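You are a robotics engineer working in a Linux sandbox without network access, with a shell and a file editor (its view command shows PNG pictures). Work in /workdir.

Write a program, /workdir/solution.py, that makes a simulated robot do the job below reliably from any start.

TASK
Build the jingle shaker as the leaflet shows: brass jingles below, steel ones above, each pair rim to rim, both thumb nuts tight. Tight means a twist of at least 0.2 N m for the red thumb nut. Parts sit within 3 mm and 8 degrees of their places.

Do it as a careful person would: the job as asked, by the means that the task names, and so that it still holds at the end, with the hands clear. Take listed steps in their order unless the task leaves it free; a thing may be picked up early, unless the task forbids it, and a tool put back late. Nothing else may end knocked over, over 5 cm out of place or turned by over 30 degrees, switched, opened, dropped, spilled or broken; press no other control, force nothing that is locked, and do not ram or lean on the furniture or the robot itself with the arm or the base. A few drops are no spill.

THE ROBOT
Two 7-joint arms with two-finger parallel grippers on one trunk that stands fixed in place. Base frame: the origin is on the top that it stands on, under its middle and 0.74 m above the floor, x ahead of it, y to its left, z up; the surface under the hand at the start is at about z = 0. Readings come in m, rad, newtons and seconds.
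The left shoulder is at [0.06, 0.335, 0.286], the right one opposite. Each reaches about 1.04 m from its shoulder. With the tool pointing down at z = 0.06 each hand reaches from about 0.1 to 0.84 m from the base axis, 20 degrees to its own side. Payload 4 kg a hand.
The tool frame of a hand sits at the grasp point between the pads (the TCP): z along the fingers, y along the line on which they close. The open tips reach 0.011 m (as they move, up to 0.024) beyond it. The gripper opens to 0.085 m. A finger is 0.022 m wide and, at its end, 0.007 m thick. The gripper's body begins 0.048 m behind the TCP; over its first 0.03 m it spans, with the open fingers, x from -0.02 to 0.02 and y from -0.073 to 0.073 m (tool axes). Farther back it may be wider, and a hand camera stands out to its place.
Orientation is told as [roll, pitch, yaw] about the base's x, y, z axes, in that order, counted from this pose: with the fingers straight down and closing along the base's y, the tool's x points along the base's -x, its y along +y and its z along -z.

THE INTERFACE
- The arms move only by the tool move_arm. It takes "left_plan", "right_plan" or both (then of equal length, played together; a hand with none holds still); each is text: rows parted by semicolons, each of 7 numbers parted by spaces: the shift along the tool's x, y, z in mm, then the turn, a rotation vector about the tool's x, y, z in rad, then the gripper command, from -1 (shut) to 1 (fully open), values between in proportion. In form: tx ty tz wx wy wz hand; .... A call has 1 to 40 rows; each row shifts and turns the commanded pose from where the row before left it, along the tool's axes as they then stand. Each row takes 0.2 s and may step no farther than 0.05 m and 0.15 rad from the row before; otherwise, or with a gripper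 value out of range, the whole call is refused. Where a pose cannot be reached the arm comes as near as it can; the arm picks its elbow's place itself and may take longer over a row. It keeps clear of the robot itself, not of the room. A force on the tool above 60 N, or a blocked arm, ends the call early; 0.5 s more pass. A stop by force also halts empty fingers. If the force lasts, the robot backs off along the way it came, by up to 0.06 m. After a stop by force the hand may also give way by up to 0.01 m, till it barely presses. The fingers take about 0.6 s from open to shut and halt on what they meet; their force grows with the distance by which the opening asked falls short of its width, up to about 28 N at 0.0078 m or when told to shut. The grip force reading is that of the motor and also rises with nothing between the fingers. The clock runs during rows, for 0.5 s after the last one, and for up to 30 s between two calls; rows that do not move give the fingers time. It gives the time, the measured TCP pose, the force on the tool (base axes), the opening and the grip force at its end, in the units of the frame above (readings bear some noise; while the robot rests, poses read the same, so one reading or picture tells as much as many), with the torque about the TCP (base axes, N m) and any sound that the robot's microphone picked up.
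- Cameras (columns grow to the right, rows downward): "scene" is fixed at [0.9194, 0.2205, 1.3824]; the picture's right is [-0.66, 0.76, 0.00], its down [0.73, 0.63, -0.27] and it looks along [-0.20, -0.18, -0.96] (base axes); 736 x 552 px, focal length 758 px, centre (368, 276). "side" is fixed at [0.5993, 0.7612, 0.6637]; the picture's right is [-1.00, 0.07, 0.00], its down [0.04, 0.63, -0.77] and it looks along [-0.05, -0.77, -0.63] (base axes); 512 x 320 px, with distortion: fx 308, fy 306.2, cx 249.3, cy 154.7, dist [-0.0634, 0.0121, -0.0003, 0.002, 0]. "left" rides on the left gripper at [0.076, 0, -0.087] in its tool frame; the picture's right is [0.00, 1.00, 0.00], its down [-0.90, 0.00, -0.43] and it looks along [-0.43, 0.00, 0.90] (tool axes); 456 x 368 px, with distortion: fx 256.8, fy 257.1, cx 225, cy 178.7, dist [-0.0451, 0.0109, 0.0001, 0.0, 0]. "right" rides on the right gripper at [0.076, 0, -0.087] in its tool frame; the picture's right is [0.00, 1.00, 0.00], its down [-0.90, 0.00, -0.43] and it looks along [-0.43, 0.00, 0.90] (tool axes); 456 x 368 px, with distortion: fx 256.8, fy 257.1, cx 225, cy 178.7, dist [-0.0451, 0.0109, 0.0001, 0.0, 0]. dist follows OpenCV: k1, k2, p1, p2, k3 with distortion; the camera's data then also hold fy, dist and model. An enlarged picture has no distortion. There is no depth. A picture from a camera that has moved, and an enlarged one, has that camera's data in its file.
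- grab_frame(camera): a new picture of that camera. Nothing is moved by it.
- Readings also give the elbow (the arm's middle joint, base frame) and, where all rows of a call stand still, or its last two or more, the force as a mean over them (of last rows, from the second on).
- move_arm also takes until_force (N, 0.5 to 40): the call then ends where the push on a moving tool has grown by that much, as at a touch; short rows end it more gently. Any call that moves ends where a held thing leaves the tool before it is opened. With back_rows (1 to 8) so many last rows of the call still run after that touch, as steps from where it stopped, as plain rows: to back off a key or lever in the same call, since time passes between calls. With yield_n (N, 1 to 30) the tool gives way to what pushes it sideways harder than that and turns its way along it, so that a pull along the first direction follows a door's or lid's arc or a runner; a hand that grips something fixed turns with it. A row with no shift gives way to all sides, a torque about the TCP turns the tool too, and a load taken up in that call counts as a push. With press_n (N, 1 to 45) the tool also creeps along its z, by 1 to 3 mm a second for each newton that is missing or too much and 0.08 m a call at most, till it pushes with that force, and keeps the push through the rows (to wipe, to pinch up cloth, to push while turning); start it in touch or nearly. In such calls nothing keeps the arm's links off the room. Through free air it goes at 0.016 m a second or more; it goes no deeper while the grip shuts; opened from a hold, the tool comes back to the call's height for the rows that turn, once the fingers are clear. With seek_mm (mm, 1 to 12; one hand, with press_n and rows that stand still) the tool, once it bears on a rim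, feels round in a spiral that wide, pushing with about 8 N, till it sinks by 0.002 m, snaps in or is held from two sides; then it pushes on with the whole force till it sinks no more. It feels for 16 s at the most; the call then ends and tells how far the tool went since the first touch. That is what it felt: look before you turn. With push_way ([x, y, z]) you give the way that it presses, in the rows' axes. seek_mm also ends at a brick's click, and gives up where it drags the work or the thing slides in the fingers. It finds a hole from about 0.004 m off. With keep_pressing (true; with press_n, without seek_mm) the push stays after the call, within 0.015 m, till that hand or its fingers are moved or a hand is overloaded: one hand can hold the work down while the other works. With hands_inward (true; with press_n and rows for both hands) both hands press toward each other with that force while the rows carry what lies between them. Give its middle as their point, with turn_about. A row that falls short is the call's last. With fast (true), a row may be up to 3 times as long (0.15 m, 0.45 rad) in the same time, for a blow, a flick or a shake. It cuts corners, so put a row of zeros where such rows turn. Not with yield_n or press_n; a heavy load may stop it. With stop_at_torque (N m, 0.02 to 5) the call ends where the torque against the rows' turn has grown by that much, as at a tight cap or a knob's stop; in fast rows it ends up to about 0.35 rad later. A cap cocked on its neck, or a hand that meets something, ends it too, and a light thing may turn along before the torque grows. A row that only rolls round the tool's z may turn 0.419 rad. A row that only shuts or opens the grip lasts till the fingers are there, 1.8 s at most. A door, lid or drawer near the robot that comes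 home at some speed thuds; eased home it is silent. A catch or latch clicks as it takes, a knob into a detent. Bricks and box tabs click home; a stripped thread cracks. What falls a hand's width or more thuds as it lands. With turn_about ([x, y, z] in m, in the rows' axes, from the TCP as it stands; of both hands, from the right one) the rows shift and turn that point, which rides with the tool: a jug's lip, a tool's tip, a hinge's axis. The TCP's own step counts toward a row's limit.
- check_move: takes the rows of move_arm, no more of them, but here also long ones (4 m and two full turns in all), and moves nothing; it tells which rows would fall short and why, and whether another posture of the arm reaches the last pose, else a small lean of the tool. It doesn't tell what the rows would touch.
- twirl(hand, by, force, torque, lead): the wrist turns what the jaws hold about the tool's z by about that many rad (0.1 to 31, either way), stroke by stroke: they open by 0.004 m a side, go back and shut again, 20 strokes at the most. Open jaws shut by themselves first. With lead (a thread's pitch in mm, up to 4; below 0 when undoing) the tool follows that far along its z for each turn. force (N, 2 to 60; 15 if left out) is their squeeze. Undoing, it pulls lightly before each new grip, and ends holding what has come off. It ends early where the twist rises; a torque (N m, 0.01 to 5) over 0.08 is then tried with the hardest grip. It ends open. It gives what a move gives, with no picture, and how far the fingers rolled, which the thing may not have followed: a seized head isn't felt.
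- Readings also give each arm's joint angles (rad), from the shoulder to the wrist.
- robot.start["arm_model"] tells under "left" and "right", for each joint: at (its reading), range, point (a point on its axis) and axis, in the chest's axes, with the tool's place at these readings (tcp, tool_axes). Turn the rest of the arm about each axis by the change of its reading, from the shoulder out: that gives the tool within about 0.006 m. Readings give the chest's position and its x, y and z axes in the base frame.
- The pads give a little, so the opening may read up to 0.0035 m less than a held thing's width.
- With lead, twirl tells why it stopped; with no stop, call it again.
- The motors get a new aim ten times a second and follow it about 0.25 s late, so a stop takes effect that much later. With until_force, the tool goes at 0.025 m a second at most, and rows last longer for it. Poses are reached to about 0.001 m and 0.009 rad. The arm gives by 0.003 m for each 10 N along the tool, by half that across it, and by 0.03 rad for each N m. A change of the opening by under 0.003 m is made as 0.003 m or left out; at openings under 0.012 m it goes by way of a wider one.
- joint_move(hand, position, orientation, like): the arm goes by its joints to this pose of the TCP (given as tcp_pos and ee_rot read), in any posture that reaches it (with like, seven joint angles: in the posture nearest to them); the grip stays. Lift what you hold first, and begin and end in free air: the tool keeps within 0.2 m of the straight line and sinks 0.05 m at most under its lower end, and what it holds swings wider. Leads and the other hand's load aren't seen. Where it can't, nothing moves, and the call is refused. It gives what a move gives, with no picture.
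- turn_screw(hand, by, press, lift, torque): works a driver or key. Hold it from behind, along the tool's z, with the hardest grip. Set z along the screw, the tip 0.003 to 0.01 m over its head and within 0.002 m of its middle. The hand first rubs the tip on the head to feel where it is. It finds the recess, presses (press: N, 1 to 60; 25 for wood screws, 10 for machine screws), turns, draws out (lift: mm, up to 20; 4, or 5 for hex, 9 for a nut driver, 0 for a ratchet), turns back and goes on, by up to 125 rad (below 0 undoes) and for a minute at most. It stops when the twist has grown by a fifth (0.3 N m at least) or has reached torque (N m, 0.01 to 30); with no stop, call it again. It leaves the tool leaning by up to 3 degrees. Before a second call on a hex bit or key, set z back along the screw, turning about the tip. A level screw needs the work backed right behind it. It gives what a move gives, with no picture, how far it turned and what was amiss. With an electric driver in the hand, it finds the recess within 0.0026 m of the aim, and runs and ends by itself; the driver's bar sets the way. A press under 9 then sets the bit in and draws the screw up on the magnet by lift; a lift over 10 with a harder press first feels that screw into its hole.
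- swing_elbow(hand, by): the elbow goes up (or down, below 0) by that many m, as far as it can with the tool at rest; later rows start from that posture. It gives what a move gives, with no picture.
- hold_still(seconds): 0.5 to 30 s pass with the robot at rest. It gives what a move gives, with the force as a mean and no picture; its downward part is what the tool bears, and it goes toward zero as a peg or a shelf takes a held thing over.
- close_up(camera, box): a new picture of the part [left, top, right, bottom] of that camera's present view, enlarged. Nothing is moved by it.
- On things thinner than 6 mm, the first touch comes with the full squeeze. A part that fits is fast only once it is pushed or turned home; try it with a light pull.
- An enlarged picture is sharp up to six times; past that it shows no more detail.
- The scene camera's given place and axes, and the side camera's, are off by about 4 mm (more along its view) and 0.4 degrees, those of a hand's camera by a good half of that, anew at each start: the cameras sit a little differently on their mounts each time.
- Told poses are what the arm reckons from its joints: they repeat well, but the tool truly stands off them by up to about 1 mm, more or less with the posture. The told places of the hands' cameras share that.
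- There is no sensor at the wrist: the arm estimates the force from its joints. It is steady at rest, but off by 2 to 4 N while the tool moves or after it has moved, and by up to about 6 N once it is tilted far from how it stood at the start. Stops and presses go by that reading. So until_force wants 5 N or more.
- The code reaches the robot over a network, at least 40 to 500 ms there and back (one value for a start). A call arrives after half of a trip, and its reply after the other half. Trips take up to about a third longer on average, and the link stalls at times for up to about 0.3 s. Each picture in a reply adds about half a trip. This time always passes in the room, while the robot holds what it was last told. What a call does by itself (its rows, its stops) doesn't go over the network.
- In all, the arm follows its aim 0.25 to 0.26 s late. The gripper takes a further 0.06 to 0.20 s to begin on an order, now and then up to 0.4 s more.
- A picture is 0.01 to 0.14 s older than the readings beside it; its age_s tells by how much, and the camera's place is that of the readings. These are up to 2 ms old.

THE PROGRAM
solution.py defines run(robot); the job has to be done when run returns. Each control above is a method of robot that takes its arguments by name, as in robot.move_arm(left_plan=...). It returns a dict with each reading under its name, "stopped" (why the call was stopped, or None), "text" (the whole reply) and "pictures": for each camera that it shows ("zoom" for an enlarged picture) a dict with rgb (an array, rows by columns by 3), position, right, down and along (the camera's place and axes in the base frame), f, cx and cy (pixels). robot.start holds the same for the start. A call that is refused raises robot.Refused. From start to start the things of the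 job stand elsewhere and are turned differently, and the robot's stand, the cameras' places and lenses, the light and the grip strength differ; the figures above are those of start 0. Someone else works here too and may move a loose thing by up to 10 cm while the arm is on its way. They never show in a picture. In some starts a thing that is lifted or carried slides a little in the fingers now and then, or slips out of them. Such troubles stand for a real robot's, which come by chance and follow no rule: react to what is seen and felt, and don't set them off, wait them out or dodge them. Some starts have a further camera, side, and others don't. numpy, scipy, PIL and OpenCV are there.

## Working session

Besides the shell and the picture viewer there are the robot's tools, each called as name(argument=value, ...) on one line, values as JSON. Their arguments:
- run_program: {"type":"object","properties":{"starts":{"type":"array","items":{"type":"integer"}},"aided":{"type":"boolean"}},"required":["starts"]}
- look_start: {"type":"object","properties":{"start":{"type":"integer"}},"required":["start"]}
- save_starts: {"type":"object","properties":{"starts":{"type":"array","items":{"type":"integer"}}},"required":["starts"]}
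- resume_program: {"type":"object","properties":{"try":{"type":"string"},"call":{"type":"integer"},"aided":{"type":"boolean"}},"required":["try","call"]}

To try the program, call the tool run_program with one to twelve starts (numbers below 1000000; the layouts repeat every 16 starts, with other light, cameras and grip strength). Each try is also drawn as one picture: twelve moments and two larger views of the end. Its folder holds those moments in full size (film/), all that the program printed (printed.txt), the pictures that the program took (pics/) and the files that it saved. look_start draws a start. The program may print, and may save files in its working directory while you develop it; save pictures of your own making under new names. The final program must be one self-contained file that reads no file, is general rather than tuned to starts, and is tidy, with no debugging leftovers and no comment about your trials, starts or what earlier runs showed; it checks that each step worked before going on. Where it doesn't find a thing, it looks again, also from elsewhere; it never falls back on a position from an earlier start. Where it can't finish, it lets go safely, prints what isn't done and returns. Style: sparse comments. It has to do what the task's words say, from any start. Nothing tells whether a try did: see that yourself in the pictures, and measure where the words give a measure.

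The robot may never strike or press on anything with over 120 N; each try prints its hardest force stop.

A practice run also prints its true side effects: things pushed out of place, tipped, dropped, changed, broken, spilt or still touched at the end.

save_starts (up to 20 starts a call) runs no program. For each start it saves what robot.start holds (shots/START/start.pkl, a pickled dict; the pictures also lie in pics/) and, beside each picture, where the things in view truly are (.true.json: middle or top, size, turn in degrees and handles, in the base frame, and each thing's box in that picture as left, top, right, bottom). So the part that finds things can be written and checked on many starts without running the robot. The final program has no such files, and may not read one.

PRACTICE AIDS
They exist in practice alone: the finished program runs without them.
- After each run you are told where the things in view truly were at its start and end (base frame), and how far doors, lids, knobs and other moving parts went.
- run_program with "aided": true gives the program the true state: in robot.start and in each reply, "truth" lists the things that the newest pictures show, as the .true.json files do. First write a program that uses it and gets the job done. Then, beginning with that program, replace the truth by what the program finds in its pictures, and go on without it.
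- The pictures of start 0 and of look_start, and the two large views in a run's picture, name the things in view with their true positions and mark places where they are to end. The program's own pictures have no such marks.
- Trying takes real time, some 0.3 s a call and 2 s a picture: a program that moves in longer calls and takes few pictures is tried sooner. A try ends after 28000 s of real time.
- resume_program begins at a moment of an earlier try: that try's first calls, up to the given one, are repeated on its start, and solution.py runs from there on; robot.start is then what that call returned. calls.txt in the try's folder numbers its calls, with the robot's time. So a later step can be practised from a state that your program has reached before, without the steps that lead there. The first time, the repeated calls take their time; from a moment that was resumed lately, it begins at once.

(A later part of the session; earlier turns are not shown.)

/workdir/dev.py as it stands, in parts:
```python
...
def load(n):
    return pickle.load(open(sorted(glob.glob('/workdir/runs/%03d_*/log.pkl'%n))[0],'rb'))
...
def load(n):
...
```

```bash
cd /workdir && cat src/b_view.py src/f_survey.py build.py resume.py ed.py ov.py dry.py; ls runs
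```

```text
class View:
    """A picture with its camera; `mount` is the camera's mounting error in its own axes."""

    def __init__(self, picture, mount=np.zeros(6)):
        self.rgb = np.asarray(picture["rgb"], np.float32)
        self.h, self.w = self.rgb.shape[:2]
        u, _, vt = np.linalg.svd(np.column_stack([picture["right"], picture["down"], picture["along"]]))
        self.told_p, self.told_R = np.array(picture["position"], float), u @ vt
        self.f = np.array([picture["f"], picture.get("fy", picture["f"])], float)
        self.c = np.array([picture["cx"], picture["cy"]], float) - 0.5
        self.dist = np.array(picture.get("dist", np.zeros(5)), float)
        self.hidden = np.zeros((self.h, self.w), np.float32)
        self.remount(mount)

    def remount(self, mount):
        self.mount = np.array(mount, float)
        self.p = self.told_p + self.told_R @ mount[:3]
        self.R = self.told_R @ turn(mount[3:])

    def bend(self, q):
        if not self.dist.any():
            return q
        k1, k2, p1, p2, k3 = self.dist
        x, y = q[..., 0], q[..., 1]
        r = np.minimum(x * x + y * y, 2.0)
        return np.stack([x * k + 2 * p1 * x * y + p2 * (r + 2 * x * x),
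                         y * k + 2 * p2 * x * y + p1 * (r + 2 * y * y)], -1)

    def px(self, points):
        q = (np.asarray(points, float) - self.p) @ self.R
        return self.bend(q[..., :2] / np.maximum(q[..., 2:], 1e-3)) * self.f + self.c

    def slopes(self, points):
        """Pixels moved per metre along each base axis, for each point."""
        return np.stack([self.px(points + 1e-5 * e) - self.px(points) for e in EYE3], -1) * 1e5

    def scale(self, point):
        return self.f[0] / max((point - self.p) @ self.R[:, 2], 1e-3)

    def slide(self, point, z):
        """Where the line of sight through a point is at height z."""
        return self.p + (point - self.p) * (z - self.p[2]) / (point[2] - self.p[2])

    def sample(self, image, uv):
        flat = np.clip(uv, -1e4, 1e4).astype(np.float32).reshape(-1, 2)
        n = len(flat)
        flat = np.concatenate([flat, np.zeros((-n % 1024 or 1024, 2), np.float32)]).reshape(-1, 1024, 2)
        out = cv2.remap(image, flat, None, cv2.INTER_LINEAR, borderMode=cv2.BORDER_REPLICATE)
        return out.reshape(-1, *image.shape[2:])[:n].reshape(*uv.shape[:-1], *image.shape[2:])

    def shows(self, uv):
        inside = ((uv >= 2) & (uv <= [self.w - 3, self.h - 3])).all(-1)
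        return inside & (self.sample(self.hidden, uv) < 0.5)

    def without(self, clouds):
        """The same view with the hull of each cloud of points masked out."""
        view = copy.copy(self)
        view.hidden = self.hidden.copy()
        for cloud in clouds:
            ahead = cloud[(cloud - self.p) @ self.R[:, 2] > 0.02]
            if len(ahead) > 2:
                hull = cv2.convexHull(np.clip(np.rint(self.px(ahead)), -2e4, 2e4).astype(np.int32))
                cv2.fillConvexPoly(view.hidden, hull, 1.0)
        return view

    def edge_maps(self):
        """Edge strength for eight directions of the edge's normal."""
        smooth = cv2.GaussianBlur(self.rgb, (0, 0), 1.0)
        gx, gy = (cv2.Sobel(smooth, -1, *d, ksize=1) / 2 for d in ((1, 0), (0, 1)))
        raw = [contrast(gx * np.cos(a) + gy * np.sin(a), smooth) for a in np.arange(8, dtype=np.float32) * np.pi / 8]
        maps = [np.maximum(raw[k] - raw[k - 4] - 0.3, 0) for k in range(8)]
        maps = [cv2.GaussianBlur(m / (m + 2.0), (0, 0), 1.2) for m in maps]
        return np.array([m - 0.5 * cv2.blur(m, (15, 15)) for m in maps], np.float32)


def contrast(gradient, colour):
    shade = gradient.mean(-1, keepdims=True)
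    return np.sqrt(shade[..., 0] ** 2 + 3 * ((gradient - shade) ** 2).sum(-1)) * 130 / (colour.mean(-1) + 40)


def project_edges(view, body):
    """A body's edge points that show in a view, with their pixels, slopes and normals."""
    points, tangents = body.edges(view.p)
    shown = view.shows(view.px(points))
    points, slopes = points[shown], view.slopes(points[shown])
    along = unit(np.einsum("nij,nj->ni", slopes, tangents[shown]))
    return points, view.px(points), slopes, along[:, ::-1] * [-1, 1]


def match(view, body, span, axes=EYE3):
    """The body shifted, along the first two axes, to where its edges lie best on the picture's."""
    _, uv, slopes, normals = project_edges(view, body)
    if len(uv) < 20:
        return body.placed(score=0.0)
    ticks = np.linspace(-span, span, 2 * int(min(span * view.scale(body.p) / 1.5, 32)) + 3)
    grid = np.stack(np.meshgrid(ticks, ticks), -1).reshape(-1, 2)
    at = np.rint(uv[..., None] + slopes @ axes[:, :2] @ grid.T).astype(np.int32)
    direction = np.rint(np.arctan2(normals[:, 1], normals[:, 0]) * 8 / np.pi).astype(int) % 8
    hits = view.edge_maps[direction[:, None], np.clip(at[:, 1], 0, view.h - 1), np.clip(at[:, 0], 0, view.w - 1)]
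    score = hits.mean(0) * (1 - 0.05 * (grid ** 2).sum(1) / span ** 2)
    return body.placed(body.p + axes[:, :2] @ grid[score.argmax()], score=float(score.max()))


def profiles(view, uv, normals, reach):
    """Edge strength along each normal, from -reach to reach pixels."""
    at = uv[:, None] + np.arange(-reach - 3, reach + 4)[None, :, None] * normals[:, None]
    along = (normals[:, ::-1] * [-1, 1])[:, None]
    colour = sum(view.sample(view.rgb, at + k * along) for k in (-2, -1, 0, 1, 2)) / 5
    gradient = ndimage.gaussian_filter1d(colour, 0.9, axis=1, order=1, mode="nearest")
    return (contrast(gradient, colour) * view.shows(at))[:, 3:-3]


def peaks(strength, expected, width):
    """Offset and strength of the best edge near the expected offset."""
    reach = strength.shape[1] // 2
    offsets = np.arange(-reach, reach + 1)
    top = np.zeros_like(strength, bool)
    top[:, 1:-1] = (strength[:, 1:-1] > strength[:, :-2]) & (strength[:, 1:-1] >= strength[:, 2:])
    score = top * strength / (strength + 6) * np.exp(-0.5 * ((offsets - expected[:, None]) / width) ** 2)
    i, k = np.arange(len(strength)), np.clip(score.argmax(1), 1, 2 * reach - 1)
    a, b, c = strength[i, k - 1], strength[i, k], strength[i, k + 1]
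    return offsets[k] + np.clip(0.5 * (a - c) / np.minimum(a - 2 * b + c, -1e-6), -0.5, 0.5), b * top[i, k]


def refine(views, body, shift, spin, axes=EYE3, widths=(3.0, 2.0, 1.5), remount=False):
    """Robust fit of a body's edges, its score being the share that is met.

    `shift` and `spin` tell how well the pose is known along and about the axes; with `remount`
    the camera's mounting is fitted as well."""
    sigma = np.r_[shift * np.ones(3), spin * np.ones(3), remount * np.repeat([0.003, 0.005], 3)]
    x, fitted, mount = np.zeros(12), body, views[0].mount
    for width in widths:
        strength, J = [], []
        for view in views:
            points, uv, slopes, normals = project_edges(view, fitted)
            g = np.einsum("ni,nij->nj", normals, slopes)
            J.append(sigma * np.hstack([g @ axes, np.cross(points - fitted.p, g) @ axes,
                                        -g @ view.R, -np.cross(points - view.p, g) @ view.R]))
            strength.append(profiles(view, uv, normals, int(2.5 * width) + 3))
        strength, J, step = np.concatenate(strength), np.concatenate(J), np.zeros(12)
        if len(J) < 20:
            return body.placed(score=0.0)
        for _ in range(5):
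            d, g = peaks(strength, J @ step, width)
            w = g / (g + 4) * np.maximum(1 - ((d - J @ step) / (1.5 * width)) ** 2, 0) ** 2
            step = np.linalg.solve(J.T @ (J * w[:, None]) + np.eye(12), J.T @ (w * d) - x)
        x += step
        change = x * sigma
        met = np.exp(-0.5 * (d - J @ step) ** 2) * np.clip(g - 1, 0, 1.5) / 1.5
        fitted = body.placed(body.p + axes @ change[:3], turn(axes @ change[3:6]) @ body.R, float(met.mean()))
        if remount:
            for view in views:
                view.remount(mount + change[6:])
    return fitted
CELL = 0.0025
GRID = np.stack(np.meshgrid(np.arange(-0.1, 1.0, CELL), np.arange(-0.75, 0.75, CELL), indexing="ij"), -1)
LEAFLET = np.array([[-0.17 * t, y, z] for t in np.linspace(0, 1, 12) for y in np.linspace(-0.21, 0.21, 16)
                    for z in (0.27 * t, 0.0)])


def colour_maps(view):
    """Which pixels have which colour, after balancing on the green table."""
    rgb = cv2.GaussianBlur(view.rgb, (0, 0), 0.7)
    r, g, b = np.moveaxis(np.log(rgb + 4), -1, 0)
    table = (g - r > 0.08) & (g - r < 0.33) & (g - b > -0.1) & (g - b < 0.3) & (g > 4)
    if table.mean() > 0.03:
        cast = [np.median((g - r)[table]) - 0.2, 0.0, np.median((g - b)[table]) - 0.125]
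        rgb = rgb * np.exp(np.array(cast) + np.log(140) - np.median(g[table])).astype(np.float32)
    h, s, v = cv2.split(cv2.cvtColor(rgb, cv2.COLOR_RGB2HSV))
    r, g, b = cv2.split(rgb)
    chroma = np.hypot(1.8 * (g - r), (r + g) / 2 - b) / (v + 10)
    around = cv2.medianBlur(np.clip(v, 1, 255).astype(np.uint8), 51)
    dark = np.clip((0.9 - v / around) / 0.25, 0, 1) * np.clip((0.38 - chroma) / 0.12, 0, 1)
    return {"red": ((h < 14) | (h > 335)) & (s > 0.25) & (v > 40),
            "brass": (h > 36) & (h < 70) & (s > 0.56),
            "yellow": (h > 42) & (h < 70) & (s > 0.2),
            "green": ((g - r > 38) | (s > 0.33) & (v > 60)) & (h > 100) & (h < 165),
            "table": (h > 100) & (h < 190) & (s > 0.1) & (s < 0.36),
            "black": np.maximum(dark, (chroma < 0.16) & (g - r < 12) & (b > r - 6) & (v < 170)),
            "steel": (v >= 95) & ((s < 0.12) | (s < 0.3) & (h > 185) & (h < 300)),
            "white": (v > 120) & (s < 0.22) & ((h < 100) | (h > 190) | (s < 0.08))}


def stencil(reach, yaw):
    ticks = np.arange(-int(reach / CELL), int(reach / CELL) + 1) * CELL
    x, y = np.meshgrid(ticks, ticks, indexing="ij")
    return x * np.cos(yaw) + y * np.sin(yaw), y * np.cos(yaw) - x * np.sin(yaw)


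def slab(x, y, x0, x1, half):
    return (x > x0) & (x < x1) & (np.abs(y) < half)


class Chart:
    """A view's colours laid out on the table, where templates are tried."""

    def __init__(self, view, z=0.02):
        self.view, self.z = view, z
        self.uv = view.px(np.dstack([GRID, np.full(GRID.shape[:2], z)]))
        self.seen = view.shows(self.uv).astype(np.float32)
        self.maps = {name: view.sample(m.astype(np.float32), self.uv) for name, m in colour_maps(view).items()}

    def share(self, colour, region, seen):
        """For each cell, how much of the region round it has a colour; what isn't seen counts a little against."""
        kernel = region.astype(np.float32) / region.sum()
        return (cv2.filter2D(colour * seen, -1, kernel, borderType=cv2.BORDER_CONSTANT)
                / (0.15 + 0.85 * cv2.filter2D(seen, -1, kernel, borderType=cv2.BORDER_CONSTANT)))

    def seen_without(self, clouds):
        return self.view.without(clouds).shows(self.uv).astype(np.float32)

    def best_pose(self, score, yaws, allowed=1.0):
        top = (-1.0, None, None)
        for yaw in yaws:
            scores = score(yaw) * allowed
            cell = np.unravel_index(scores.argmax(), scores.shape)
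            if scores[cell] > top[0]:
                top = float(scores[cell]), np.r_[GRID[cell], self.z], yaw
        return top

    def search(self, score, period, allowed):
        yaw = self.best_pose(score, np.arange(0, period, 0.12), allowed)[2]
        return self.best_pose(score, yaw + np.arange(-3, 4) * 0.025, allowed)

    def leaflet(self, towards):
        """The score of the leaflet's lower edge, and points on the card and its foot."""
        white, table = self.maps["white"], self.maps["table"]

        def score(yaw):
            x, y = stencil(0.26, yaw)
            facing = (towards[:2] - GRID) @ heading(yaw)[:2] > 0.6 * np.linalg.norm(towards[:2] - GRID, axis=-1)
            return facing * (self.share(white - table, slab(x, y, -0.04, 0, 0.21), self.seen)
                             + self.share(table - white, slab(x, y, -0.04, 0.03, 0.24) & ~slab(x, y, -1, 0, 0.21),
                                          self.seen)) / 2
        value, p, yaw = self.search(score, 2 * np.pi, 1.0)
        return value, p * FLAT + LEAFLET @ turn(UP * yaw).T

    def frame(self, allowed):
        red, table = self.maps["red"], self.maps["table"]

        def score(yaw):
            x, y = stencil(0.23, yaw)
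            return (self.share(red, slab(x, y, 0.13, 0.212, 0.012), self.seen)
                    - self.share(red, slab(x, y, 0.1, 0.23, 0.03) & ~slab(x, y, 0.125, 0.218, 0.018), self.seen)
                    + self.share(1 - table - red, slab(x, y, -0.123, 0.123, 0.021), self.seen)
                    - self.share(1 - table, slab(x, y, -0.14, 0.22, 0.04) & ~slab(x, y, -0.128, 1, 0.027), self.seen) / 2) / 2
        value, p, yaw = self.search(score, 2 * np.pi, allowed)
        return Body("frame", p * FLAT, turn(UP * yaw)).placed(score=value)

    def rails(self, colour, allowed, clouds):
        paint, seen = self.maps[colour], self.seen_without(clouds)

        def score(yaw):
            x, y = stencil(0.145, yaw)
            return (self.share(paint, slab(x, y, -0.124, 0.124, 0.015), seen)
                    - self.share(paint, slab(x, y, -0.14, 0.14, 0.03) & ~slab(x, y, -0.13, 0.13, 0.02), seen))
        value, p, yaw = self.search(score, np.pi, allowed)
        return [Body("rail", p + 0.005 * UP, turn(UP * yaw), colour).placed(score=value)] if value > 0.4 else []

    def discs(self, colour, allowed, clouds):
        part = Body(COLOUR_KINDS[colour][0], 0 * UP, EYE3, colour)
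        r, paint, seen = part.shape.half[0], self.maps[colour], self.seen_without(clouds)
        d = np.hypot(*stencil(0.04, 0))
        inner = self.share(paint * seen, d < r, np.ones_like(seen))
        scores = allowed * (inner - self.share(paint, (d > r + 0.008) & (d < r + 0.016), seen))
        scores, found = cv2.GaussianBlur(scores.astype(np.float32), (0, 0), 1.0), []
        while scores.max() > 0.3 and len(found) < 10:
            cell = np.unravel_index(scores.argmax(), scores.shape)
            found.append(part.placed(np.r_[GRID[cell], self.z] - part.middle, score=float(scores[cell])))
            scores[np.linalg.norm(GRID - GRID[cell], axis=-1) < r + 0.01] = 0
        return found

    def table(self):
        """The cells within the hull of the table's green."""
        green = ndimage.binary_opening(self.maps["table"] * self.seen > 0.5, iterations=3)
        labels, count = ndimage.label(green)
        areas = np.bincount(labels.ravel())
        cells = np.argwhere(green & (areas[labels] > 0.1 * areas[1:].max())) if count else np.zeros((1, 2))
        return cv2.fillConvexPoly(np.zeros(green.shape, np.uint8), cv2.convexHull(cells[:, ::-1].astype(np.int32)), 1) > 0
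import sys,glob,re
args=sys.argv[1:]
final='--final' in args
extra=[a for a in args if not a.startswith('--')]
files=sorted(glob.glob('/workdir/src/[a-y]_*.py'))
text='\n\n\n'.join(open(f).read().strip('\n') for f in files)+'\n'
if final:
    text=''.join(l for l in text.splitlines(True) if not l.rstrip().endswith('# dev'))
else:
    text+='\n\n'+open('/workdir/src/z_log.py').read()
    for e in extra: text+='\n\n'+open(e).read()
open('/workdir/solution.py','w').write(text)
compile(text,'solution.py','exec')
print(len(text.splitlines()),'lines')
import sys,glob,re
# usage: python resume.py RUN SEAT [index]  -> builds solution.py that resumes there
run,seat=int(sys.argv[1]),int(sys.argv[2]); k=int(sys.argv[3]) if len(sys.argv)>3 else 0
import pickle,os
d=glob.glob('/workdir/runs/%03d_*'%run)[0]
f=sorted(glob.glob(d+'/state_%02d_*.pkl'%seat),key=os.path.getmtime)[k]; st=pickle.load(open(f,'rb'))
calls=[l.split() for l in open(d+'/calls.txt') if l[0].isdigit()]
c=[int(l[0]) for l in calls if abs(float(l[1])-st['t'])<0.06 and l[3]=='move_arm']
print('try',os.path.basename(d),'call',c)
open('/tmp/extra.py','w').write("""
def _prep(self):
    st=pickle.load(open(%r,'rb'))
    for a,m in zip(self.arms,st['mounts']): a.mount=m; a.hazards=st['leaflet'][st['leaflet'][:,2]>0.1]
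    self.frame=Body('frame',*st['frame']); self.frame.stack=self.stack; self.stack+=[s.placed(s.p.copy()) for s in SEATS[:st['n']]]
    self.scene_mount,self.rests,self.leaflet=st['scene'],st['rests'],st['leaflet']
    self.survey()
Job.prepare=_prep
"""%f)
os.system('python /workdir/build.py /tmp/extra.py')
def sub(f,a,b,c=1):
    f='/workdir/src/'+[x for x in __import__('os').listdir('/workdir/src') if x.startswith(f)][0]
    s=open(f).read(); assert a in s,(f,a); open(f,'w').write(s.replace(a,b,c))
def between(f,a,b,new):
    f='/workdir/src/'+[x for x in __import__('os').listdir('/workdir/src') if x.startswith(f)][0]
    s=open(f).read(); i=s.index(a); j=s.index(b,i) if b else len(s); open(f,'w').write(s[:i]+new+s[j:])
# usage: python ov.py RUN "[n,...]" [cols] [scale] [raw]
import sys; sys.path.insert(0,'/workdir')
from sol import *
def getview(log,n):
    d=[d for d in log if d.get('n')==n and 'jpg' in d][0]
    v=View(dict(d,rgb=cv2.imdecode(d['jpg'],1)),d['mount']); v.d=d; v.n=n
    if 'tcp' in d:
        v=v.without([d['tcp']+lattice(lo-0.0004,hi+0.0004,(3,3,3))@d['R'].T for lo,hi in hand_boxes(d['w'])[:9]])
    return v
def getfits(log,n):
    out=[]
    for d in log:
        if d.get('n')==n and 'fit' in d:
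            b=Body(d['kind'],d['p'],d['R'],d['colour']); b.score=d['score']; b.stack=[Body(k,p) for k,p in d['stack']]; b.tag=d['fit']
            b.ref=Body(d['ref_kind'],d['ref_p'],d['ref_R'],d['colour']); b.ref.stack=b.stack; out.append(b)
    return out
def overlay(v,bodies,s=1):
    im=cv2.resize((v.rgb*(1-0.25*v.hidden[...,None])).astype(np.uint8),None,fx=s,fy=s,interpolation=cv2.INTER_CUBIC)
    for b in bodies:
        P=b.edges(v.p)[0]; im=draw(v,P[v.shows(v.px(P))],(255,0,255),im,s)
    return im
if __name__=='__main__':
    log=load(int(sys.argv[1])); ims=[];lab=[]
    for n in eval(sys.argv[2]):
        v=getview(log,n); f=getfits(log,n)
        ims.append(overlay(v,[] if 'raw' in sys.argv else f,456/v.w)); lab.append('#%d '%n+' '.join('%s %.2f'%(b.tag,b.score) for b in f))
    sheet(ims,cols=int(sys.argv[3]) if len(sys.argv)>3 else 4,labels=lab,scale=float(sys.argv[4]) if len(sys.argv)>4 else 1)
import sys,time,json; sys.path.insert(0,'/workdir')
from sol import *
class R:
    class Refused(Exception): pass
L=pickle.load(open('/workdir/layouts.pkl','rb'))
LY={0:((0.70,0.30),0.1),1:((0.69,0.30),0.0),2:((0.71,0.33),0.2),4:((0.72,0.28),0.1),8:((0.54,0.18),1.4),11:((0.63,0.09),1.5),14:((0.68,0.27),0.2)}
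NT={0:((0.35,0.21),0.55,3.2),2:((0.37,0.25),1.05,3.2),12:((0.36,0.27),1.05,3.2),6:((0.67,0.11),0.5,0)}
said=[]
LOG.say=lambda *a:said.append(a)
def setup(s):
    r=R(); r.start=pickle.load(open('shots/%d/start.pkl'%s,'rb')); J=Job(r); l=L[s]
    J.frame=Body('frame',*l['frame']); J.frame.stack=J.stack; J.leaflet=l['leaflet']; J.rests=l['rests']; J.bare=l['bare']; J.table=l['table']
    for a in J.arms:
        a.hazards=J.leaflet[J.leaflet[:,2]>0.1]; a.p,a.R=J.rest_pose(a); a.rebase(); a.elbow=a.posture(a.p,a.R)[1]; a.opening=a.width=0.05
    for t in json.load(open('shots/%d/pics/000_scene.true.json'%s))['things']:
        if 'jingle' in t['name'] and 'leaf' not in t['name']:
            k='dome' if t['tilt']>90 else 'cup'
            J.loose.append(Body(k,[*t['centre'][:2],0.02 if k=='dome' else 0.0273],EYE3,t['name'].split()[0]))
    for c,n in (('black',4),('red',2),('yellow',1),('green',1)):
        for k,cc,p,Rr,sc in [b for b in l['loose'] if b[1]==c and b[4]>0.6][:n]:
            b=Body(k,p,Rr,c); b.p[2]={'black':0.026,'red':0.015}.get(c,0.031)+(0.009 if c in('black','red') and abs(p[1]-0.24)<0.08 and p[0]<0.68 else 0)
            if c=='black' and s in LY and size(p[:2]-LY[s][0])<0.02:
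                ax=heading(LY[s][1]); b=Body(k,np.r_[p[:2],0.01]+0.013*ax,turn(np.pi/2*across(ax)),c)
            if c=='red' and s in NT and size(p[:2]-NT[s][0])<0.02:
                b=Body(k,np.r_[p[:2],0.019],turn(NT[s][1]*across(heading(NT[s][2]))),c)
            J.loose.append(b)
    for b in J.loose: b.score=1
    return J
if __name__=='__main__':
  for s in eval(sys.argv[1]):
    J=setup(s); t=time.time(); out=[]
    cal=[vantage(a,J.frame.world(0.05*UP),0.26,J.obstacles(a,neighbour=False),roll)[0] for a in J.arms for roll in (-1.4,0,1.4)]
    for seat in SEATS:
        c=[b for b in J.loose if (b.kind,b.colour)==(seat.kind,seat.colour)]
        if not c: out.append('-'); J.stack.append(seat); continue
        b=min(c,key=lambda b:size(b.p-J.frame.p)); txt=seat.kind[0]+':'
        vc=min(vantage(a,b.middle,0.3 if b.kind=='rail' else 0.21,J.obstacles(a,neighbour=False))[0] for a in J.arms)
        if vc>3: txt+='v%.0f '%vc
        for _ in range(4):
            said.clear()
            try: arm,hold,spot=J.next_carry(b,J.goal(seat))
            except Setback as e: txt+='FAIL(%.0f,%.0f)'%(said[0][1],said[1][1]); break
            J.loose.remove(b)
            if spot is None: txt+='%s%.1f'%(arm.name[0],said[0][1])+('p%.2f'%(np.pi-hold.tilt) if np.pi-hold.tilt>0.01 and hold.tilt>0.01 else ''); break
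            txt+='(%.0f)%s%.1fp%.2f>'%(said[0][1],arm.name[0],said[1][1],np.pi-hold.tilt); b=spot; b.laid=True; b.score=1; J.loose.append(b)
        out.append(txt); J.stack.append(seat)
    st=[]
    for nuts in (J.stack[-2:],J.stack[:-3:-1]):
        said.clear(); J.stances(*nuts); st.append(min(said[0][1]))
    print(s,'cal',np.round(cal,1),' '.join(out),st,'t%.0f'%(time.time()-t),flush=True)
002_start0
003_start0
005_start0
006_start0
007_start0
008_start0
009_start0
010_start0
011_start0
012_start0
013_start0
014_start0
```

```bash
cd /workdir && grep -n "TIGHTEN" runs/014_start0/printed.txt; awk '/TIGHTEN/{f=1} f' runs/014_start0/printed.txt | cut -c1-330 | head -90
```

```text
322:=== TIGHTEN t 1047.2
435:=== TIGHTEN t 1428.9
=== TIGHTEN t 1047.2
stances [(np.float64(1.2), 'left'), (np.float64(1.9), 'left'), (np.float64(1.2), 'left'), (np.float64(1.7), 'left'), (np.float64(4.2), 'left'), (np.float64(13.6), 'right'), (np.float64(15.8), 'right'), (np.float64(8.2), 'right'), (np.float64(3.8), 'right'), (np.float64(3.8), 'right')]
  travel right [ 0.5889 -0.0808  0.158 ] cost 0.0 1
    r 1048.8 [ 0.5896 -0.0811  0.1577] e [ 0.7 -0.3 -0.3] [ 0 -2  3] F [ 1.4  0.7 -1. ] Tz -0.05 w 0.0389 0.0 q [-2.5 -1.  -2.5  0.9 -0.4  1.5  0.8] ey -0.10  
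    r 1049.9 [ 0.5895 -0.081   0.1579] e [ 0.6 -0.2 -0.1] [ 1 -1  5] F [ 1.3  0.8 -0.9] Tz -0.04 w 0.0389 0.1 q [-2.5 -1.  -2.5  0.9 -0.4  1.5  0.8] ey -0.10  
  FIT nut #52 nut red score 0.74 [586.6 -84.  112.6] d [0.1 0.3 0.8] tilt 1.1 
    r 1051.4 [ 0.5893 -0.0813  0.1439] e [ 0.4 -0.6  0.1] [ 1 -1  5] F [ 1.  -0.6 -0.3] Tz -0.1 w 0.0389 0.0 q [-2.5 -1.  -2.5  0.9 -0.4  1.5  0.8] ey -0.10  
    r 1053.0 [ 0.589  -0.0806  0.1288] e [0.1 0.1 0. ] [ 1 -1  5] F [ 2.4  0.3 -0.2] Tz -0.14 w 0.0389 0.0 q [-2.5 -1.  -2.5  0.9 -0.4  1.5  0.8] ey -0.09  
    r 1054.5 [ 0.5889 -0.0806  0.1289] e [-0.   0.1  0.1] [ 1 -1  5] F [2.5 0.4 0. ] Tz -0.16 w 0.0263 28.0 q [-2.5 -1.  -2.5  0.9 -0.4  1.5  0.8] ey -0.09  
  travel left [0.4073 0.0361 0.1554] cost 98.6 6
    l 1058.0 [0.4073 0.0359 0.1541] e [ 0.  -0.2 -1.3] [ 1 -4  1] F [1.1 1.7 1.1] Tz 0.0 w 0.0395 0.0 q [ 0.8  0.5  0.1  1.7 -0.1  0.9 -0. ] ey 0.19  
    l 1059.0 [0.4074 0.036  0.1554] e [ 0.1 -0.1 -0. ] [ 2 -5  2] F [0.9 0.8 1.4] Tz -0.07 w 0.0395 0.0 q [ 0.8  0.5  0.1  1.7 -0.1  0.9 -0. ] ey 0.19  
  FIT nut #53 nut red score 0.73 [407.   35.6 110.8] d [-0.2 -0.6 -1. ] tilt 1.0 
    l 1060.5 [0.4068 0.0353 0.1393] e [-0.2 -0.3 -0.1] [ 2 -5  2] F [-1.4  0.5  1.1] Tz 0.09 w 0.0395 0.0 q [ 0.8  0.5  0.1  1.7 -0.1  0.9 -0. ] ey 0.18  
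    l 1062.1 [0.4065 0.0354 0.1246] e [-0.5 -0.2  0.2] [ 2 -5  2] F [-1.1  1.3  0.6] Tz 0.04 w 0.0395 0.0 q [ 0.8  0.6  0.1  1.8 -0.1  0.8 -0. ] ey 0.18  
    l 1084.2 [0.4065 0.0354 0.1246] e 0 0 F [-1.1  1.3  0.6] Tz 0.04 w 0.0395 0.0 q [ 0.8  0.6  0.1  1.8 -0.1  0.8 -0. ] ey 0.18  {'fingers rolled': 6.004, 'strokes': 3}
 [0.4067, 0.0351, 0.1235] [2.5, 0.3, -0.4]
    l 1085.1 [0.4067 0.0351 0.1235] e [-0.3 -0.5  0. ] [0 0 0] F [-0.4  1.3  1.2] Tz 0.03 w 0.0409 0.0 q [ 0.2  0.7 -0.8  1.7  0.6  1.   2.2] ey 0.28  
    l 1116.8 [0.4067 0.0351 0.1235] e 0 0 F [-0.4  1.3  1.2] Tz 0.03 w 0.0409 0.0 q [ 0.2  0.7 -0.8  1.7  0.6  1.   2.2] ey 0.28  {'fingers rolled': 6.004, 'strokes': 3}
 [0.4072, 0.036, 0.1224] [1.6, 0.7, -1.4]
    l 1117.6 [0.4072 0.036  0.1225] e [0.2 0.4 0.1] [0 0 0] F [-0.2  0.5  0.6] Tz 0.04 w 0.0409 0.0 q [ 0.2  0.7 -0.8  1.7  0.6  1.   1.9] ey 0.28  
    l 1149.1 [0.4072 0.036  0.1225] e 0 0 F [-0.2  0.5  0.6] Tz 0.04 w 0.0409 0.0 q [ 0.2  0.7 -0.8  1.7  0.6  1.   1.9] ey 0.28  {'fingers rolled': 6.004, 'strokes': 3}
 [0.4071, 0.0357, 0.1216] [2.5, -0.3, -1.2]
    l 1150.0 [0.4071 0.0357 0.1217] e [0.1 0.1 0.1] [ 0 -1  0] F [0.4 1.6 1. ] Tz -0.08 w 0.0409 0.1 q [ 0.3  0.7 -0.7  1.7  0.6  0.9  1.7] ey 0.27  
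    l 1182.2 [0.4071 0.0357 0.1217] e 0 0 F [0.4 1.6 1. ] Tz -0.08 w 0.0409 0.1 q [ 0.3  0.7 -0.7  1.7  0.6  0.9  1.7] ey 0.27  {'fingers rolled': 6.004, 'strokes': 4}
 [0.4073, 0.0358, 0.1209] [2.7, -1.1, -0.8]
    l 1183.0 [0.4073 0.0358 0.121 ] e [0.3 0.2 0.1] [-1 -3 -1] F [-0.2  1.8  0.6] Tz 0.05 w 0.0409 0.1 q [ 0.3  0.7 -0.6  1.7  0.5  0.9  1.4] ey 0.26  
    l 1215.0 [0.4073 0.0358 0.121 ] e 0 0 F [-0.2  1.8  0.6] Tz 0.05 w 0.0409 0.1 q [ 0.3  0.7 -0.6  1.7  0.5  0.9  1.4] ey 0.26  {'fingers rolled': 6.004, 'strokes': 4}
 [0.407, 0.0362, 0.1201] [2.7, -0.7, -0.5]
    l 1215.8 [0.407  0.0361 0.1202] e [0.  0.5 0.1] [0 0 0] F [-0.5  0.7  1.3] Tz -0.01 w 0.0409 0.1 q [ 0.3  0.6 -0.6  1.8  0.5  0.9  1.2] ey 0.26  
    l 1247.9 [0.407  0.0361 0.1202] e 0 0 F [-0.5  0.7  1.3] Tz -0.01 w 0.0409 0.1 q [ 0.3  0.6 -0.6  1.8  0.5  0.9  1.2] ey 0.26  {'fingers rolled': 6.004, 'strokes': 4}
 [0.4072, 0.0367, 0.1199] [2.2, -0.7, -0.2]
    l 1248.8 [0.407  0.0353 0.12  ] e [ 0.  -0.3  0.1] [0 0 0] F [-0.2  0.2  1.5] Tz -0.09 w 0.0409 0.1 q [ 0.4  0.6 -0.5  1.8  0.4  0.8  1. ] ey 0.25  
    l 1278.1 [0.407  0.0353 0.12  ] e 0 0 F [-0.2  0.2  1.5] Tz -0.09 w 0.0409 0.1 q [ 0.4  0.6 -0.5  1.8  0.4  0.8  1. ] ey 0.25  {'fingers rolled': 2.566, 'strokes': 4}
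est position: [0.0, -0.0001, 0.2859]
chest axes: [[1.0, 0.0, 0.0], [0.0, 1.0, 0.0], [0.0, 0.0, 1.0]]
fingers rolled: 2.566
strokes: 4
stopped: it turns too hard, or the strokes slip, at about 0.38 N m [0.4093, 0.037, 0.1211] [1.2, -0.7, -1.0]
    l 1279.4 [0.4095 0.0371 0.1401] e [ 0.2  0.1 -0. ] [0 1 0] F [ 0.3  0.6 -0.2] Tz -0.11 w 0.0409 0.1 q [ 0.4  0.6 -0.4  1.7  0.3  0.9  0.7] ey 0.25  
    l 1280.5 [0.4095 0.0372 0.1555] e [0.1 0.1 0.4] [0 0 0] F [ 0.5  1.  -0.7] Tz -0.14 w 0.0409 0.1 q [ 0.4  0.5 -0.4  1.7  0.3  0.9  0.7] ey 0.25  
  FIT nut #54 nut red score 0.74 [410.2  39.7 105.4] d [ 2.9  3.6 -5.5] tilt 0.0 
    r 1282.7 [ 0.5889 -0.0806  0.1289] e [-0.   0.1  0.1] [ 1 -1  5] F [ 1.8 -0.3 -1.2] Tz -0.21 w 0.0356 0.1 q [-2.5 -1.  -2.5  0.9 -0.4  1.5  0.8] ey -0.09  
    r 1283.8 [ 0.5889 -0.0802  0.1419] e [-0.   0.5  0.4] [ 1 -1  5] F [ 2.3  2.7 -1.6] Tz -0.25 w 0.0356 0.2 q [-2.5 -1.  -2.5  0.9 -0.4  1.5  0.8] ey -0.09  
Setback: the nut is not tight
    l 1286.4 [0.4094 0.0372 0.1553] e [0.  0.1 0. ] [0 0 0] F [ 0.1  0.7 -0.4] Tz -0.14 w 0.0487 0.1 q [ 0.4  0.5 -0.4  1.7  0.3  0.9  0.7] ey 0.25  
    r 1289.0 [ 0.5889 -0.0801  0.1418] e [0. 0. 0.] [0 0 0] F [ 2.4  2.5 -1.5] Tz -0.25 w 0.0437 0.0 q [-2.5 -1.  -2.5  0.9 -0.4  1.5  0.8] ey -0.09  
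  travel left [0.33 0.39 0.36] cost 0.0 1
    l 1292.7 [0.3285 0.3897 0.3607] e [-1.5 -0.3  0.7] [0 0 4] F [0.7 0.2 0.7] Tz -0.05 w 0.0487 0.0 q [-0.2 -0.1  0.1  1.8  0.   1.5  0. ] ey 0.33  
  travel right [ 0.33 -0.39  0.36] cost 0.0 1
    r 1295.9 [ 0.3286 -0.3905  0.3592] e [-1.4 -0.5 -0.8] [ 3 -1  0] F [2.5 0.7 0.8] Tz -0.12 w 0.0437 0.0 q [-2.1  0.2 -2.   1.8  0.1  1.5 -0.1] ey -0.38  
survey False (0.8787636160850525, array([ 0.505 , -0.0175,  0.    ]), -0.6431853071795868) True
loose
stances [(np.float64(1.2), 'left'), (np.float64(1.9), 'left'), (np.float64(0.6), 'left'), (np.float64(2.5), 'left'), (np.float64(0.3), 'left'), (np.float64(12.8), 'right'), (np.float64(14.7), 'right'), (np.float64(7.9), 'right'), (np.float64(3.5), 'right'), (np.float64(3.5), 'right')]
  travel right [ 0.5919 -0.0903  0.1575] cost 0.0 1
    r 1304.3 [ 0.5924 -0.0905  0.157 ] e [ 0.5 -0.2 -0.5] [ 2 -1 -2] F [0.1 0.1 1. ] Tz -0.11 w 0.0395 0.1 q [-2.6 -1.  -2.3  1.  -1.   1.7 -0.7] ey -0.14  
    r 1305.4 [ 0.5924 -0.0908  0.1573] e [ 0.5 -0.5 -0.2] [ 2 -1 -2] F [0.1 0.2 0.9] Tz -0.11 w 0.0395 0.1 q [-2.6 -1.  -2.3  1.  -1.   1.7 -0.7] ey -0.14  
  FIT nut #56 nut red score 0.68 [586.6 -85.1 112.9] d [-0.  -0.9  0.4] tilt 0.5 
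    r 1306.9 [ 0.5919 -0.0914  0.1425] e [ 0.1 -0.2 -0.4] [ 2 -1 -2] F [0.3 0.9 1.3] Tz 0.06 w 0.0395 0.0 q [-2.6 -1.  -2.3  1.  -1.   1.7 -0.7] ey -0.13  
    r 1308.6 [ 0.5922 -0.0917  0.1283] e [ 0.4 -0.5  0.4] [ 2 -1 -2] F [ 1.8  1.1 -0.8] Tz 0.07 w 0.0395 0.0 q [-2.6 -1.1 -2.3  1.  -1.   1.7 -0.6] ey -0.13  
    r 1310.2 [ 0.592  -0.0913  0.129 ] e [ 0.2 -0.1  1.1] [-4  8  0] F [1.  1.8 1.5] Tz -0.03 w 0.0269 28.3 q [-2.6 -1.1 -2.3  1.  -1.   1.7 -0.7] ey -0.13  
  travel left [0.4073 0.0361 0.149 ] cost 0.0 1
    l 1313.2 [0.4069 0.0359 0.1487] e [-0.4 -0.2 -0.3] [0 0 1] F [0.5 0.7 0.6] Tz -0.05 w 0.0389 0.0 q [ 0.5  0.5 -0.3  1.7  0.2  0.9 -0.3] ey 0.24  
    l 1314.3 [0.407  0.0362 0.149 ] e [-0.3  0.1  0. ] [-1 -2  2] F [0.4 0.7 0.6] Tz -0.05 w 0.0389 0.1 q [ 0.5  0.5 -0.3  1.7  0.2  0.9 -0.3] ey 0.24  
  FIT nut #57 nut red score 0.77 [410.1  39.8 104.9] d [ 2.9  3.6 -0.5] tilt 0.6 
    l 1315.7 [0.4103 0.0401 0.1331] e [ 0.2  0.3 -0.4] [0 0 0] F [-0.6  0.6  0.9] Tz 0.01 w 0.0389 0.0 q [ 0.5  0.6 -0.3  1.7  0.2  0.9 -0.3] ey 0.23  
    l 1317.4 [0.4102 0.0393 0.1188] e [ 0.1 -0.5  0.3] [0 0 0] F [0.1 1.2 1.6] Tz -0.03 w 0.0389 0.1 q [ 0.5  0.6 -0.3  1.7  0.2  0.8 -0.3] ey 0.23  
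    l 1351.3 [0.4102 0.0393 0.1188] e 0 0 F [0.1 1.2 1.6] Tz -0.03 w 0.0389 0.1 q [ 0.5  0.6 -0.3  1.7  0.2  0.8 -0.3] ey 0.23  {'fingers rolled': 4.206, 'strokes': 4}
ition: [0.0, -0.0001, 0.2859]
chest axes: [[1.0, 0.0, 0.0001], [0.0, 1.0, 0.0], [-0.0001, 0.0, 1.0]]
fingers rolled: 4.206
strokes: 4
stopped: it turns too hard, or the strokes slip, at about 0.39 N m [0.4116, 0.0414, 0.1201] [0.3, -0.3, 2.9]
    l 1352.5 [0.4117 0.0418 0.1395] e [0.1 0.4 0.2] [ 0 -1 -1] F [ 0.5  1.2 -0.3] Tz -0.11 w 0.0409 0.0 q [ 0.2  0.6 -0.7  1.7  0.5  1.   1.1] ey 0.28  
    l 1353.6 [0.412  0.0414 0.1538] e [ 0.3 -0.2 -0.6] [-1  0  1] F [-0.2  1.6 -0.7] Tz -0.17 w 0.0409 0.1 q [ 0.2  0.6 -0.7  1.7  0.5  1.   1.1] ey 0.28  
  FIT nut #58 nut red score 0.76 [411.7  41.3 104.9] d [4.4 5.2 0. ] tilt 0.3 
    r 1355.5 [ 0.592  -0.0916  0.1283] e [ 0.2 -0.4  0.4] [-2  3 -2] F [ 2.3 -0.2  0. ] Tz -0.05 w 0.0356 0.0 q [-2.6 -1.1 -2.3  1.  -1.   1.7 -0.6] ey -0.13  
    r 1356.8 [ 0.5919 -0.0918  0.1427] e [ 0.1 -0.6  0.4] [-2  3 -2] F [-0.2  0.6 -2.3] Tz -0.11 w 0.0356 0.0 q [-2.6 -1.  -2.3  1.  -1.   1.7 -0.7] ey -0.13  
Setback: the nut is not tight
    l 1359.4 [0.4117 0.0414 0.1548] e [-0.1  0.   1.1] [0 0 0] F [-0.8  1.7 -1.2] Tz -0.17 w 0.0487 0.0 q [ 0.2  0.6 -0.7  1.7  0.5  1.   1.1] ey 0.28  
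    r 1362.0 [ 0.5918 -0.0918  0.1425] e [0. 0. 0.] [0 0 0] F [-0.2  0.7 -2.1] Tz -0.11 w 0.0437 0.1 q [-2.6 -1.  -2.3  1.  -1.   1.7 -0.7] ey -0.13  
  travel left [0.33 0.39 0.36] cost 0.0 1
    l 1366.5 [0.3303 0.3907 0.3616] e [0.3 0.7 1.6] [ 1 -3  2] F [0.4 0.9 1. ] Tz -0.02 w 0.0487 0.1 q [-0.4 -0.1 -0.2  1.8 -0.   1.5  0. ] ey 0.32  
  travel right [ 0.33 -0.39  0.36] cost 0.0 1
    r 1369.7 [ 0.33   -0.3893  0.3599] e [ 0.   0.7 -0.1] [-2 -2 -2] F [ 0.8  1.6 -0.5] Tz -0.02 w 0.0437 0.0 q [-2.1  0.2 -2.   1.7  0.1  1.5 -0.1] ey -0.38  
survey False (0.879521369934082, array([ 0.505 , -0.0175,  0.    ]), -0.6431853071795868) True
loose
stances [(np.float64(1.2), 'left'), (np.float64(1.9), 'left'), (np.float64(0.6), 'left'), (np.float64(2.5), 'left'), (np.float64(0.3), 'left'), (np.float64(12.7), 'right'), (np.float64(14.6), 'right'), (np.float64(7.9), 'right'), (np.float64(3.5), 'right'), (np.float64(3.5), 'right')]
  travel right [ 0.5919 -0.0903  0.1579] cost 0.0 1
    r 1378.5 [ 0.5918 -0.0892  0.1576] e [-0.1  1.1 -0.3] [3 0 0] F [-0.5  0.9  0.9] Tz -0.05 w 0.0395 0.2 q [-2.6 -1.  -2.3  1.  -1.   1.7 -0.7] ey -0.13  
```

```bash
cd /workdir && sed -n '412,640p' runs/014_start0/printed.txt | grep -v "^    [lr] .*ey -\?[0-9.]*  $" | cut -c1-260 | head -120
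```

```text
  FIT nut #60 nut red score 0.68 [586.6 -85.8 112.8] d [ 0.  -1.5 -0.2] tilt 0.4 
  travel left [0.4073 0.0361 0.1485] cost 0.0 1
  FIT nut #61 nut red score 0.76 [411.7  41.7 104.6] d [ 4.5  5.5 -0.2] tilt 0.7 
    l 1423.5 [0.4115 0.0423 0.118 ] e 0 0 F [ 0.4 -0.3  2. ] Tz -0.01 w 0.0389 0.0 q [ 0.3  0.6 -0.5  1.7  0.4  0.9 -0.5] ey 0.26  {'fingers rolled': 3.927, 'strokes': 4}
51]
chest position: [0.0, -0.0001, 0.2859]
chest axes: [[1.0, 0.0, 0.0], [0.0, 1.0, 0.0], [0.0, 0.0, 1.0]]
fingers rolled: 3.927
strokes: 4
stopped: the twist at the wrist rose to the torque asked for [0.4124, 0.0424, 0.1192] [0.9, 0.7, 0.6]
  FIT nut #62 nut red score 0.76 [412.7  42.3 105.1] d [5.4 6.1 0.5] tilt 0.4 
=== TIGHTEN t 1428.9
stances [(np.float64(906.8), 'left'), (np.float64(97.8), 'left'), (np.float64(172.8), 'left'), (np.float64(2.3), 'left'), (np.float64(17.5), 'left'), (np.float64(0.1), 'right'), (np.float64(0.2), 'right'), (np.float64(0.9), 'right'), (np.float64(0.7), 'right')
  travel right [ 0.33 -0.39  0.36] cost 0.0 1
  travel left [0.4073 0.0361 0.1517] cost 0.0 1
  FIT nut #63 nut red score 0.77 [412.5  42.4 105.1] d [ 5.2  6.2 -0.1] tilt 0.3 
  travel right [ 0.5866 -0.0842  0.1564] cost 0.0 1
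  FIT nut #64 nut red score 0.73 [586.5 -85.2 112. ] d [ 0.  -0.9 -0.7] tilt 1.1 
    r 1483.6 [ 0.5871 -0.0858  0.1258] e 0 0 F [0.4 2.3 0.3] Tz -0.08 w 0.0395 0.0 q [-2.4 -0.9 -2.3  1.2 -0.7  1.3  0.2] ey -0.08  {'fingers rolled': 6.004, 'strokes': 3}
 [0.5779, -0.0903, 0.1268] [2.0, -0.1, 0.6]
    r 1526.3 [ 0.5866 -0.0858  0.1268] e 0 0 F [ 0.3 -0.2  0.8] Tz -0.07 w 0.0403 0.1 q [-2.3 -1.  -2.2  1.2 -0.8  1.3  0.6] ey -0.07  {'fingers rolled': 6.004, 'strokes': 5}
 [0.5902, -0.0789, 0.1284] [-1.5, 2.1, 1.3]
    r 1584.4 [ 0.5867 -0.0855  0.1283] e 0 0 F [ 3.3  3.1 -0.7] Tz -0.07 w 0.0403 0.2 q [-2.3 -1.  -2.   1.2 -0.9  1.4  0.8] ey -0.04  {'fingers rolled': 6.004, 'strokes': 6}
 [0.5852, -0.0865, 0.128] [0.5, 1.0, 1.3]
    r 1623.4 [ 0.5865 -0.0851  0.1281] e 0 0 F [ 2.3 -1.4 -1.4] Tz 0.01 w 0.0395 0.0 q [-2.5 -0.9 -2.5  1.2 -0.5  1.2  2.9] ey -0.11  {'fingers rolled': 6.004, 'strokes': 5}
 [0.5865, -0.0864, 0.127] [-1.0, 0.5, 0.3]
    r 1663.0 [ 0.5857 -0.0856  0.1268] e 0 0 F [2.  1.6 1.4] Tz -0.18 w 0.04 0.1 q [-2.4 -0.9 -2.4  1.2 -0.6  1.3  2.2] ey -0.09  {'fingers rolled': 6.004, 'strokes': 5}
 [0.5844, -0.0878, 0.126] [-1.4, 1.7, -0.5]
    r 1710.4 [ 0.5868 -0.0861  0.1258] e 0 0 F [ 1.1 -0.1 -0.2] Tz -0.09 w 0.0409 0.1 q [-2.4 -1.  -2.2  1.2 -0.7  1.4  1.5] ey -0.07  {'fingers rolled': 6.004, 'strokes': 5}
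 [0.5848, -0.0877, 0.1258] [-0.5, 2.2, 1.8]
    r 1749.1 [ 0.5867 -0.0856  0.126 ] e 0 0 F [1.2 0.3 0.2] Tz -0.11 w 0.0409 0.0 q [-2.4 -1.  -2.3  1.1 -0.7  1.4  1.8] ey -0.08  {'fingers rolled': 2.566, 'strokes': 3}
bow: [0.3159, -0.1218, 0.5481]
chest position: [0.0, -0.0001, 0.2859]
chest axes: [[1.0, 0.0, 0.0], [0.0, 1.0, 0.0], [0.0, 0.0, 1.0]]
fingers rolled: 2.566
strokes: 3
stopped: the grip shut on nothing [0.5864, -0.0855, 0.1302] [0.6, 2.0, 0.5]
  FIT nut #65 nut red score 0.85 [584.3 -88.2 106.4] d [-2.4 -3.9 -5.6] tilt 0.7 
Setback: the nut is not tight
  travel left [0.33 0.39 0.36] cost 0.0 1
  travel right [ 0.33 -0.39  0.36] cost 0.1 1
survey False (0.872352659702301, array([ 0.5025, -0.0175,  0.    ]), -0.6681853071795871) True
loose
stances [(np.float64(1005.8), 'left'), (np.float64(105.3), 'left'), (np.float64(180.3), 'left'), (np.float64(2.3), 'left'), (np.float64(17.8), 'left'), (np.float64(0.1), 'right'), (np.float64(0.3), 'right'), (np.float64(0.2), 'right'), (np.float64(0.6), 'right
  travel left [0.4073 0.0361 0.1517] cost 0.0 1
  FIT nut #67 nut red score 0.26 [408.   41.1 104.5] d [ 0.9  5.2 -0.6] tilt 1.6 
Setback: the nut is not where it was
  travel left [0.33 0.39 0.36] cost 0.0 1
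survey False (0.8728678226470947, array([ 0.5025, -0.0175,  0.    ]), -0.6681853071795871) True
loose
stances [(np.float64(1005.8), 'left'), (np.float64(105.3), 'left'), (np.float64(180.3), 'left'), (np.float64(2.3), 'left'), (np.float64(17.8), 'left'), (np.float64(0.1), 'right'), (np.float64(0.3), 'right'), (np.float64(0.2), 'right'), (np.float64(0.6), 'right
  travel left [0.4073 0.0361 0.1517] cost 0.0 1
  FIT nut #69 nut red score 0.27 [408.   40.9 104.3] d [ 0.9  5.2 -0.7] tilt 3.2 
Setback: the nut is not where it was
  travel left [0.33 0.39 0.36] cost 0.0 1
survey False (0.8729341626167297, array([ 0.5025, -0.0175,  0.    ]), -0.6681853071795871) True
loose
stances [(np.float64(1005.8), 'left'), (np.float64(105.3), 'left'), (np.float64(180.3), 'left'), (np.float64(2.3), 'left'), (np.float64(17.8), 'left'), (np.float64(0.1), 'right'), (np.float64(0.3), 'right'), (np.float64(0.2), 'right'), (np.float64(0.6), 'right
  travel left [0.4073 0.0361 0.1517] cost 0.0 1
  FIT nut #71 nut red score 0.27 [408.2  41.1 104.9] d [ 1.1  5.3 -0.1] tilt 2.1 
Setback: the nut is not where it was
  travel left [0.33 0.39 0.36] cost 0.0 1
survey False (0.87215256690979, array([ 0.5025, -0.0175,  0.    ]), -0.6681853071795871) True
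loose
stances [(np.float64(1005.8), 'left'), (np.float64(105.3), 'left'), (np.float64(180.3), 'left'), (np.float64(2.3), 'left'), (np.float64(17.8), 'left'), (np.float64(0.1), 'right'), (np.float64(0.3), 'right'), (np.float64(0.2), 'right'), (np.float64(0.6), 'right
  travel left [0.4073 0.0361 0.1517] cost 0.0 1
  FIT nut #73 nut red score 0.27 [411.1  41.4 112.5] d [4.2 6.4 7.5] tilt 8.7 
Setback: the nut is not where it was
  travel left [0.33 0.39 0.36] cost 0.0 1
survey False (0.8734745979309082, array([ 0.5025, -0.0175,  0.    ]), -0.6681853071795871) True
loose
stances [(np.float64(1005.8), 'left'), (np.float64(105.3), 'left'), (np.float64(180.3), 'left'), (np.float64(2.3), 'left'), (np.float64(17.8), 'left'), (np.float64(0.1), 'right'), (np.float64(0.3), 'right'), (np.float64(0.2), 'right'), (np.float64(0.6), 'right
  travel left [0.4073 0.0361 0.1517] cost 0.0 1
  FIT nut #75 nut red score 0.27 [407.9  41.1 104.5] d [ 0.6  5.3 -0.6] tilt 2.5 
Setback: the nut is not where it was
  travel left [0.33 0.39 0.36] cost 0.0 1
survey False (0.8723552227020264, array([ 0.5025, -0.0175,  0.    ]), -0.6681853071795871) True
loose
stances [(np.float64(1005.8), 'left'), (np.float64(105.3), 'left'), (np.float64(180.3), 'left'), (np.float64(2.3), 'left'), (np.float64(17.8), 'left'), (np.float64(0.1), 'right'), (np.float64(0.3), 'right'), (np.float64(0.2), 'right'), (np.float64(0.6), 'right
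  travel left [0.4073 0.0361 0.1517] cost 0.0 1
  FIT nut #77 nut red score 0.26 [408.3  41.2 104.5] d [ 0.7  5.3 -0.6] tilt 2.8 
Setback: the nut is not where it was
Not done: the nut is not where it was
```

```bash
cd /workdir && python - <<'E'
import pickle,numpy as np
s=pickle.load(open('shots/0/start.pkl','rb'))
print(s.keys())
for h in ('left','right'):
    m=s['arm_model'][h]
    print(h,m if not isinstance(m,dict) else '')
    if isinstance(m,dict):
        for k,v in m.items(): print(k,v)
E
```

```text
dict_keys(['stopped', 'text', 't', 'left_tcp_pos', 'left_ee_rot', 'left_contact_force', 'left_wrist_torque', 'left_width', 'left_grip_force', 'left_joint angles', 'left_elbow', 'right_tcp_pos', 'right_ee_rot', 'right_contact_force', 'right_wrist_torque', 'right_width', 'right_grip_force', 'right_joint angles', 'right_elbow', 'chest position', 'chest axes', 'pictures', 'arm_model'])
left 
at [0.00628, 0.36512, -0.6367, 1.57516, 0.2234, 1.27531, 2.46406]
range [[-3.05433, 3.05433], [-2.19911, 2.19911], [-3.05433, 3.05433], [0.03491, 2.53073], [-3.05433, 3.05433], [-2.04204, 2.04204], [-3.05433, 3.05433]]
point [[0.06, 0.33, -0.1283], [0.06, 0.3354, 0.0], [0.1352, 0.3413, 0.1965], [0.2067, 0.3357, 0.3944], [0.3586, 0.2057, 0.3351], [0.4375, 0.1421, 0.3042], [0.4373, 0.1419, 0.1368]]
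axis [[0.0, 0.0, -1.0], [0.0062, 1.0, 0.0], [0.357, -0.0022, 0.9341], [0.5603, 0.8006, -0.2123], [0.7458, -0.5992, -0.2912], [0.6262, 0.7796, -0.0004], [-0.0003, -0.0002, -1.0]]
slides [False, False, False, False, False, False, False]
tcp [0.4373, 0.1419, -0.0053]
tool_axes [[-1.0, -0.0008, 0.0003], [-0.0008, 1.0, -0.0002], [-0.0003, -0.0002, -1.0]]
right 
at [-0.02531, 0.33929, -0.66986, 1.50081, 0.21066, 1.37532, 2.48517]
range [[-3.05433, 3.05433], [-2.19911, 2.19911], [-3.05433, 3.05433], [0.03491, 2.53073], [-3.05433, 3.05433], [-2.04204, 2.04204], [-3.05433, 3.05433]]
point [[0.06, -0.33, -0.1283], [0.0599, -0.3354, 0.0], [0.1297, -0.3435, 0.1984], [0.1961, -0.3402, 0.3981], [0.3542, -0.21, 0.3589], [0.4363, -0.1463, 0.3383], [0.436, -0.146, 0.1709]]
axis [[0.0, 0.0, 1.0], [0.0252, 0.9997, 0.0], [-0.3327, 0.0084, -0.943], [-0.5656, 0.7984, 0.2066], [-0.776, -0.6, 0.1944], [-0.6114, 0.7913, 0.0015], [0.0011, -0.0011, 1.0]]
slides [False, False, False, False, False, False, False]
tcp [0.4359, -0.1459, 0.0288]
tool_axes [[-1.0, -0.0015, 0.0011], [-0.0015, 1.0, 0.0011], [-0.0011, 0.0011, -1.0]]
```

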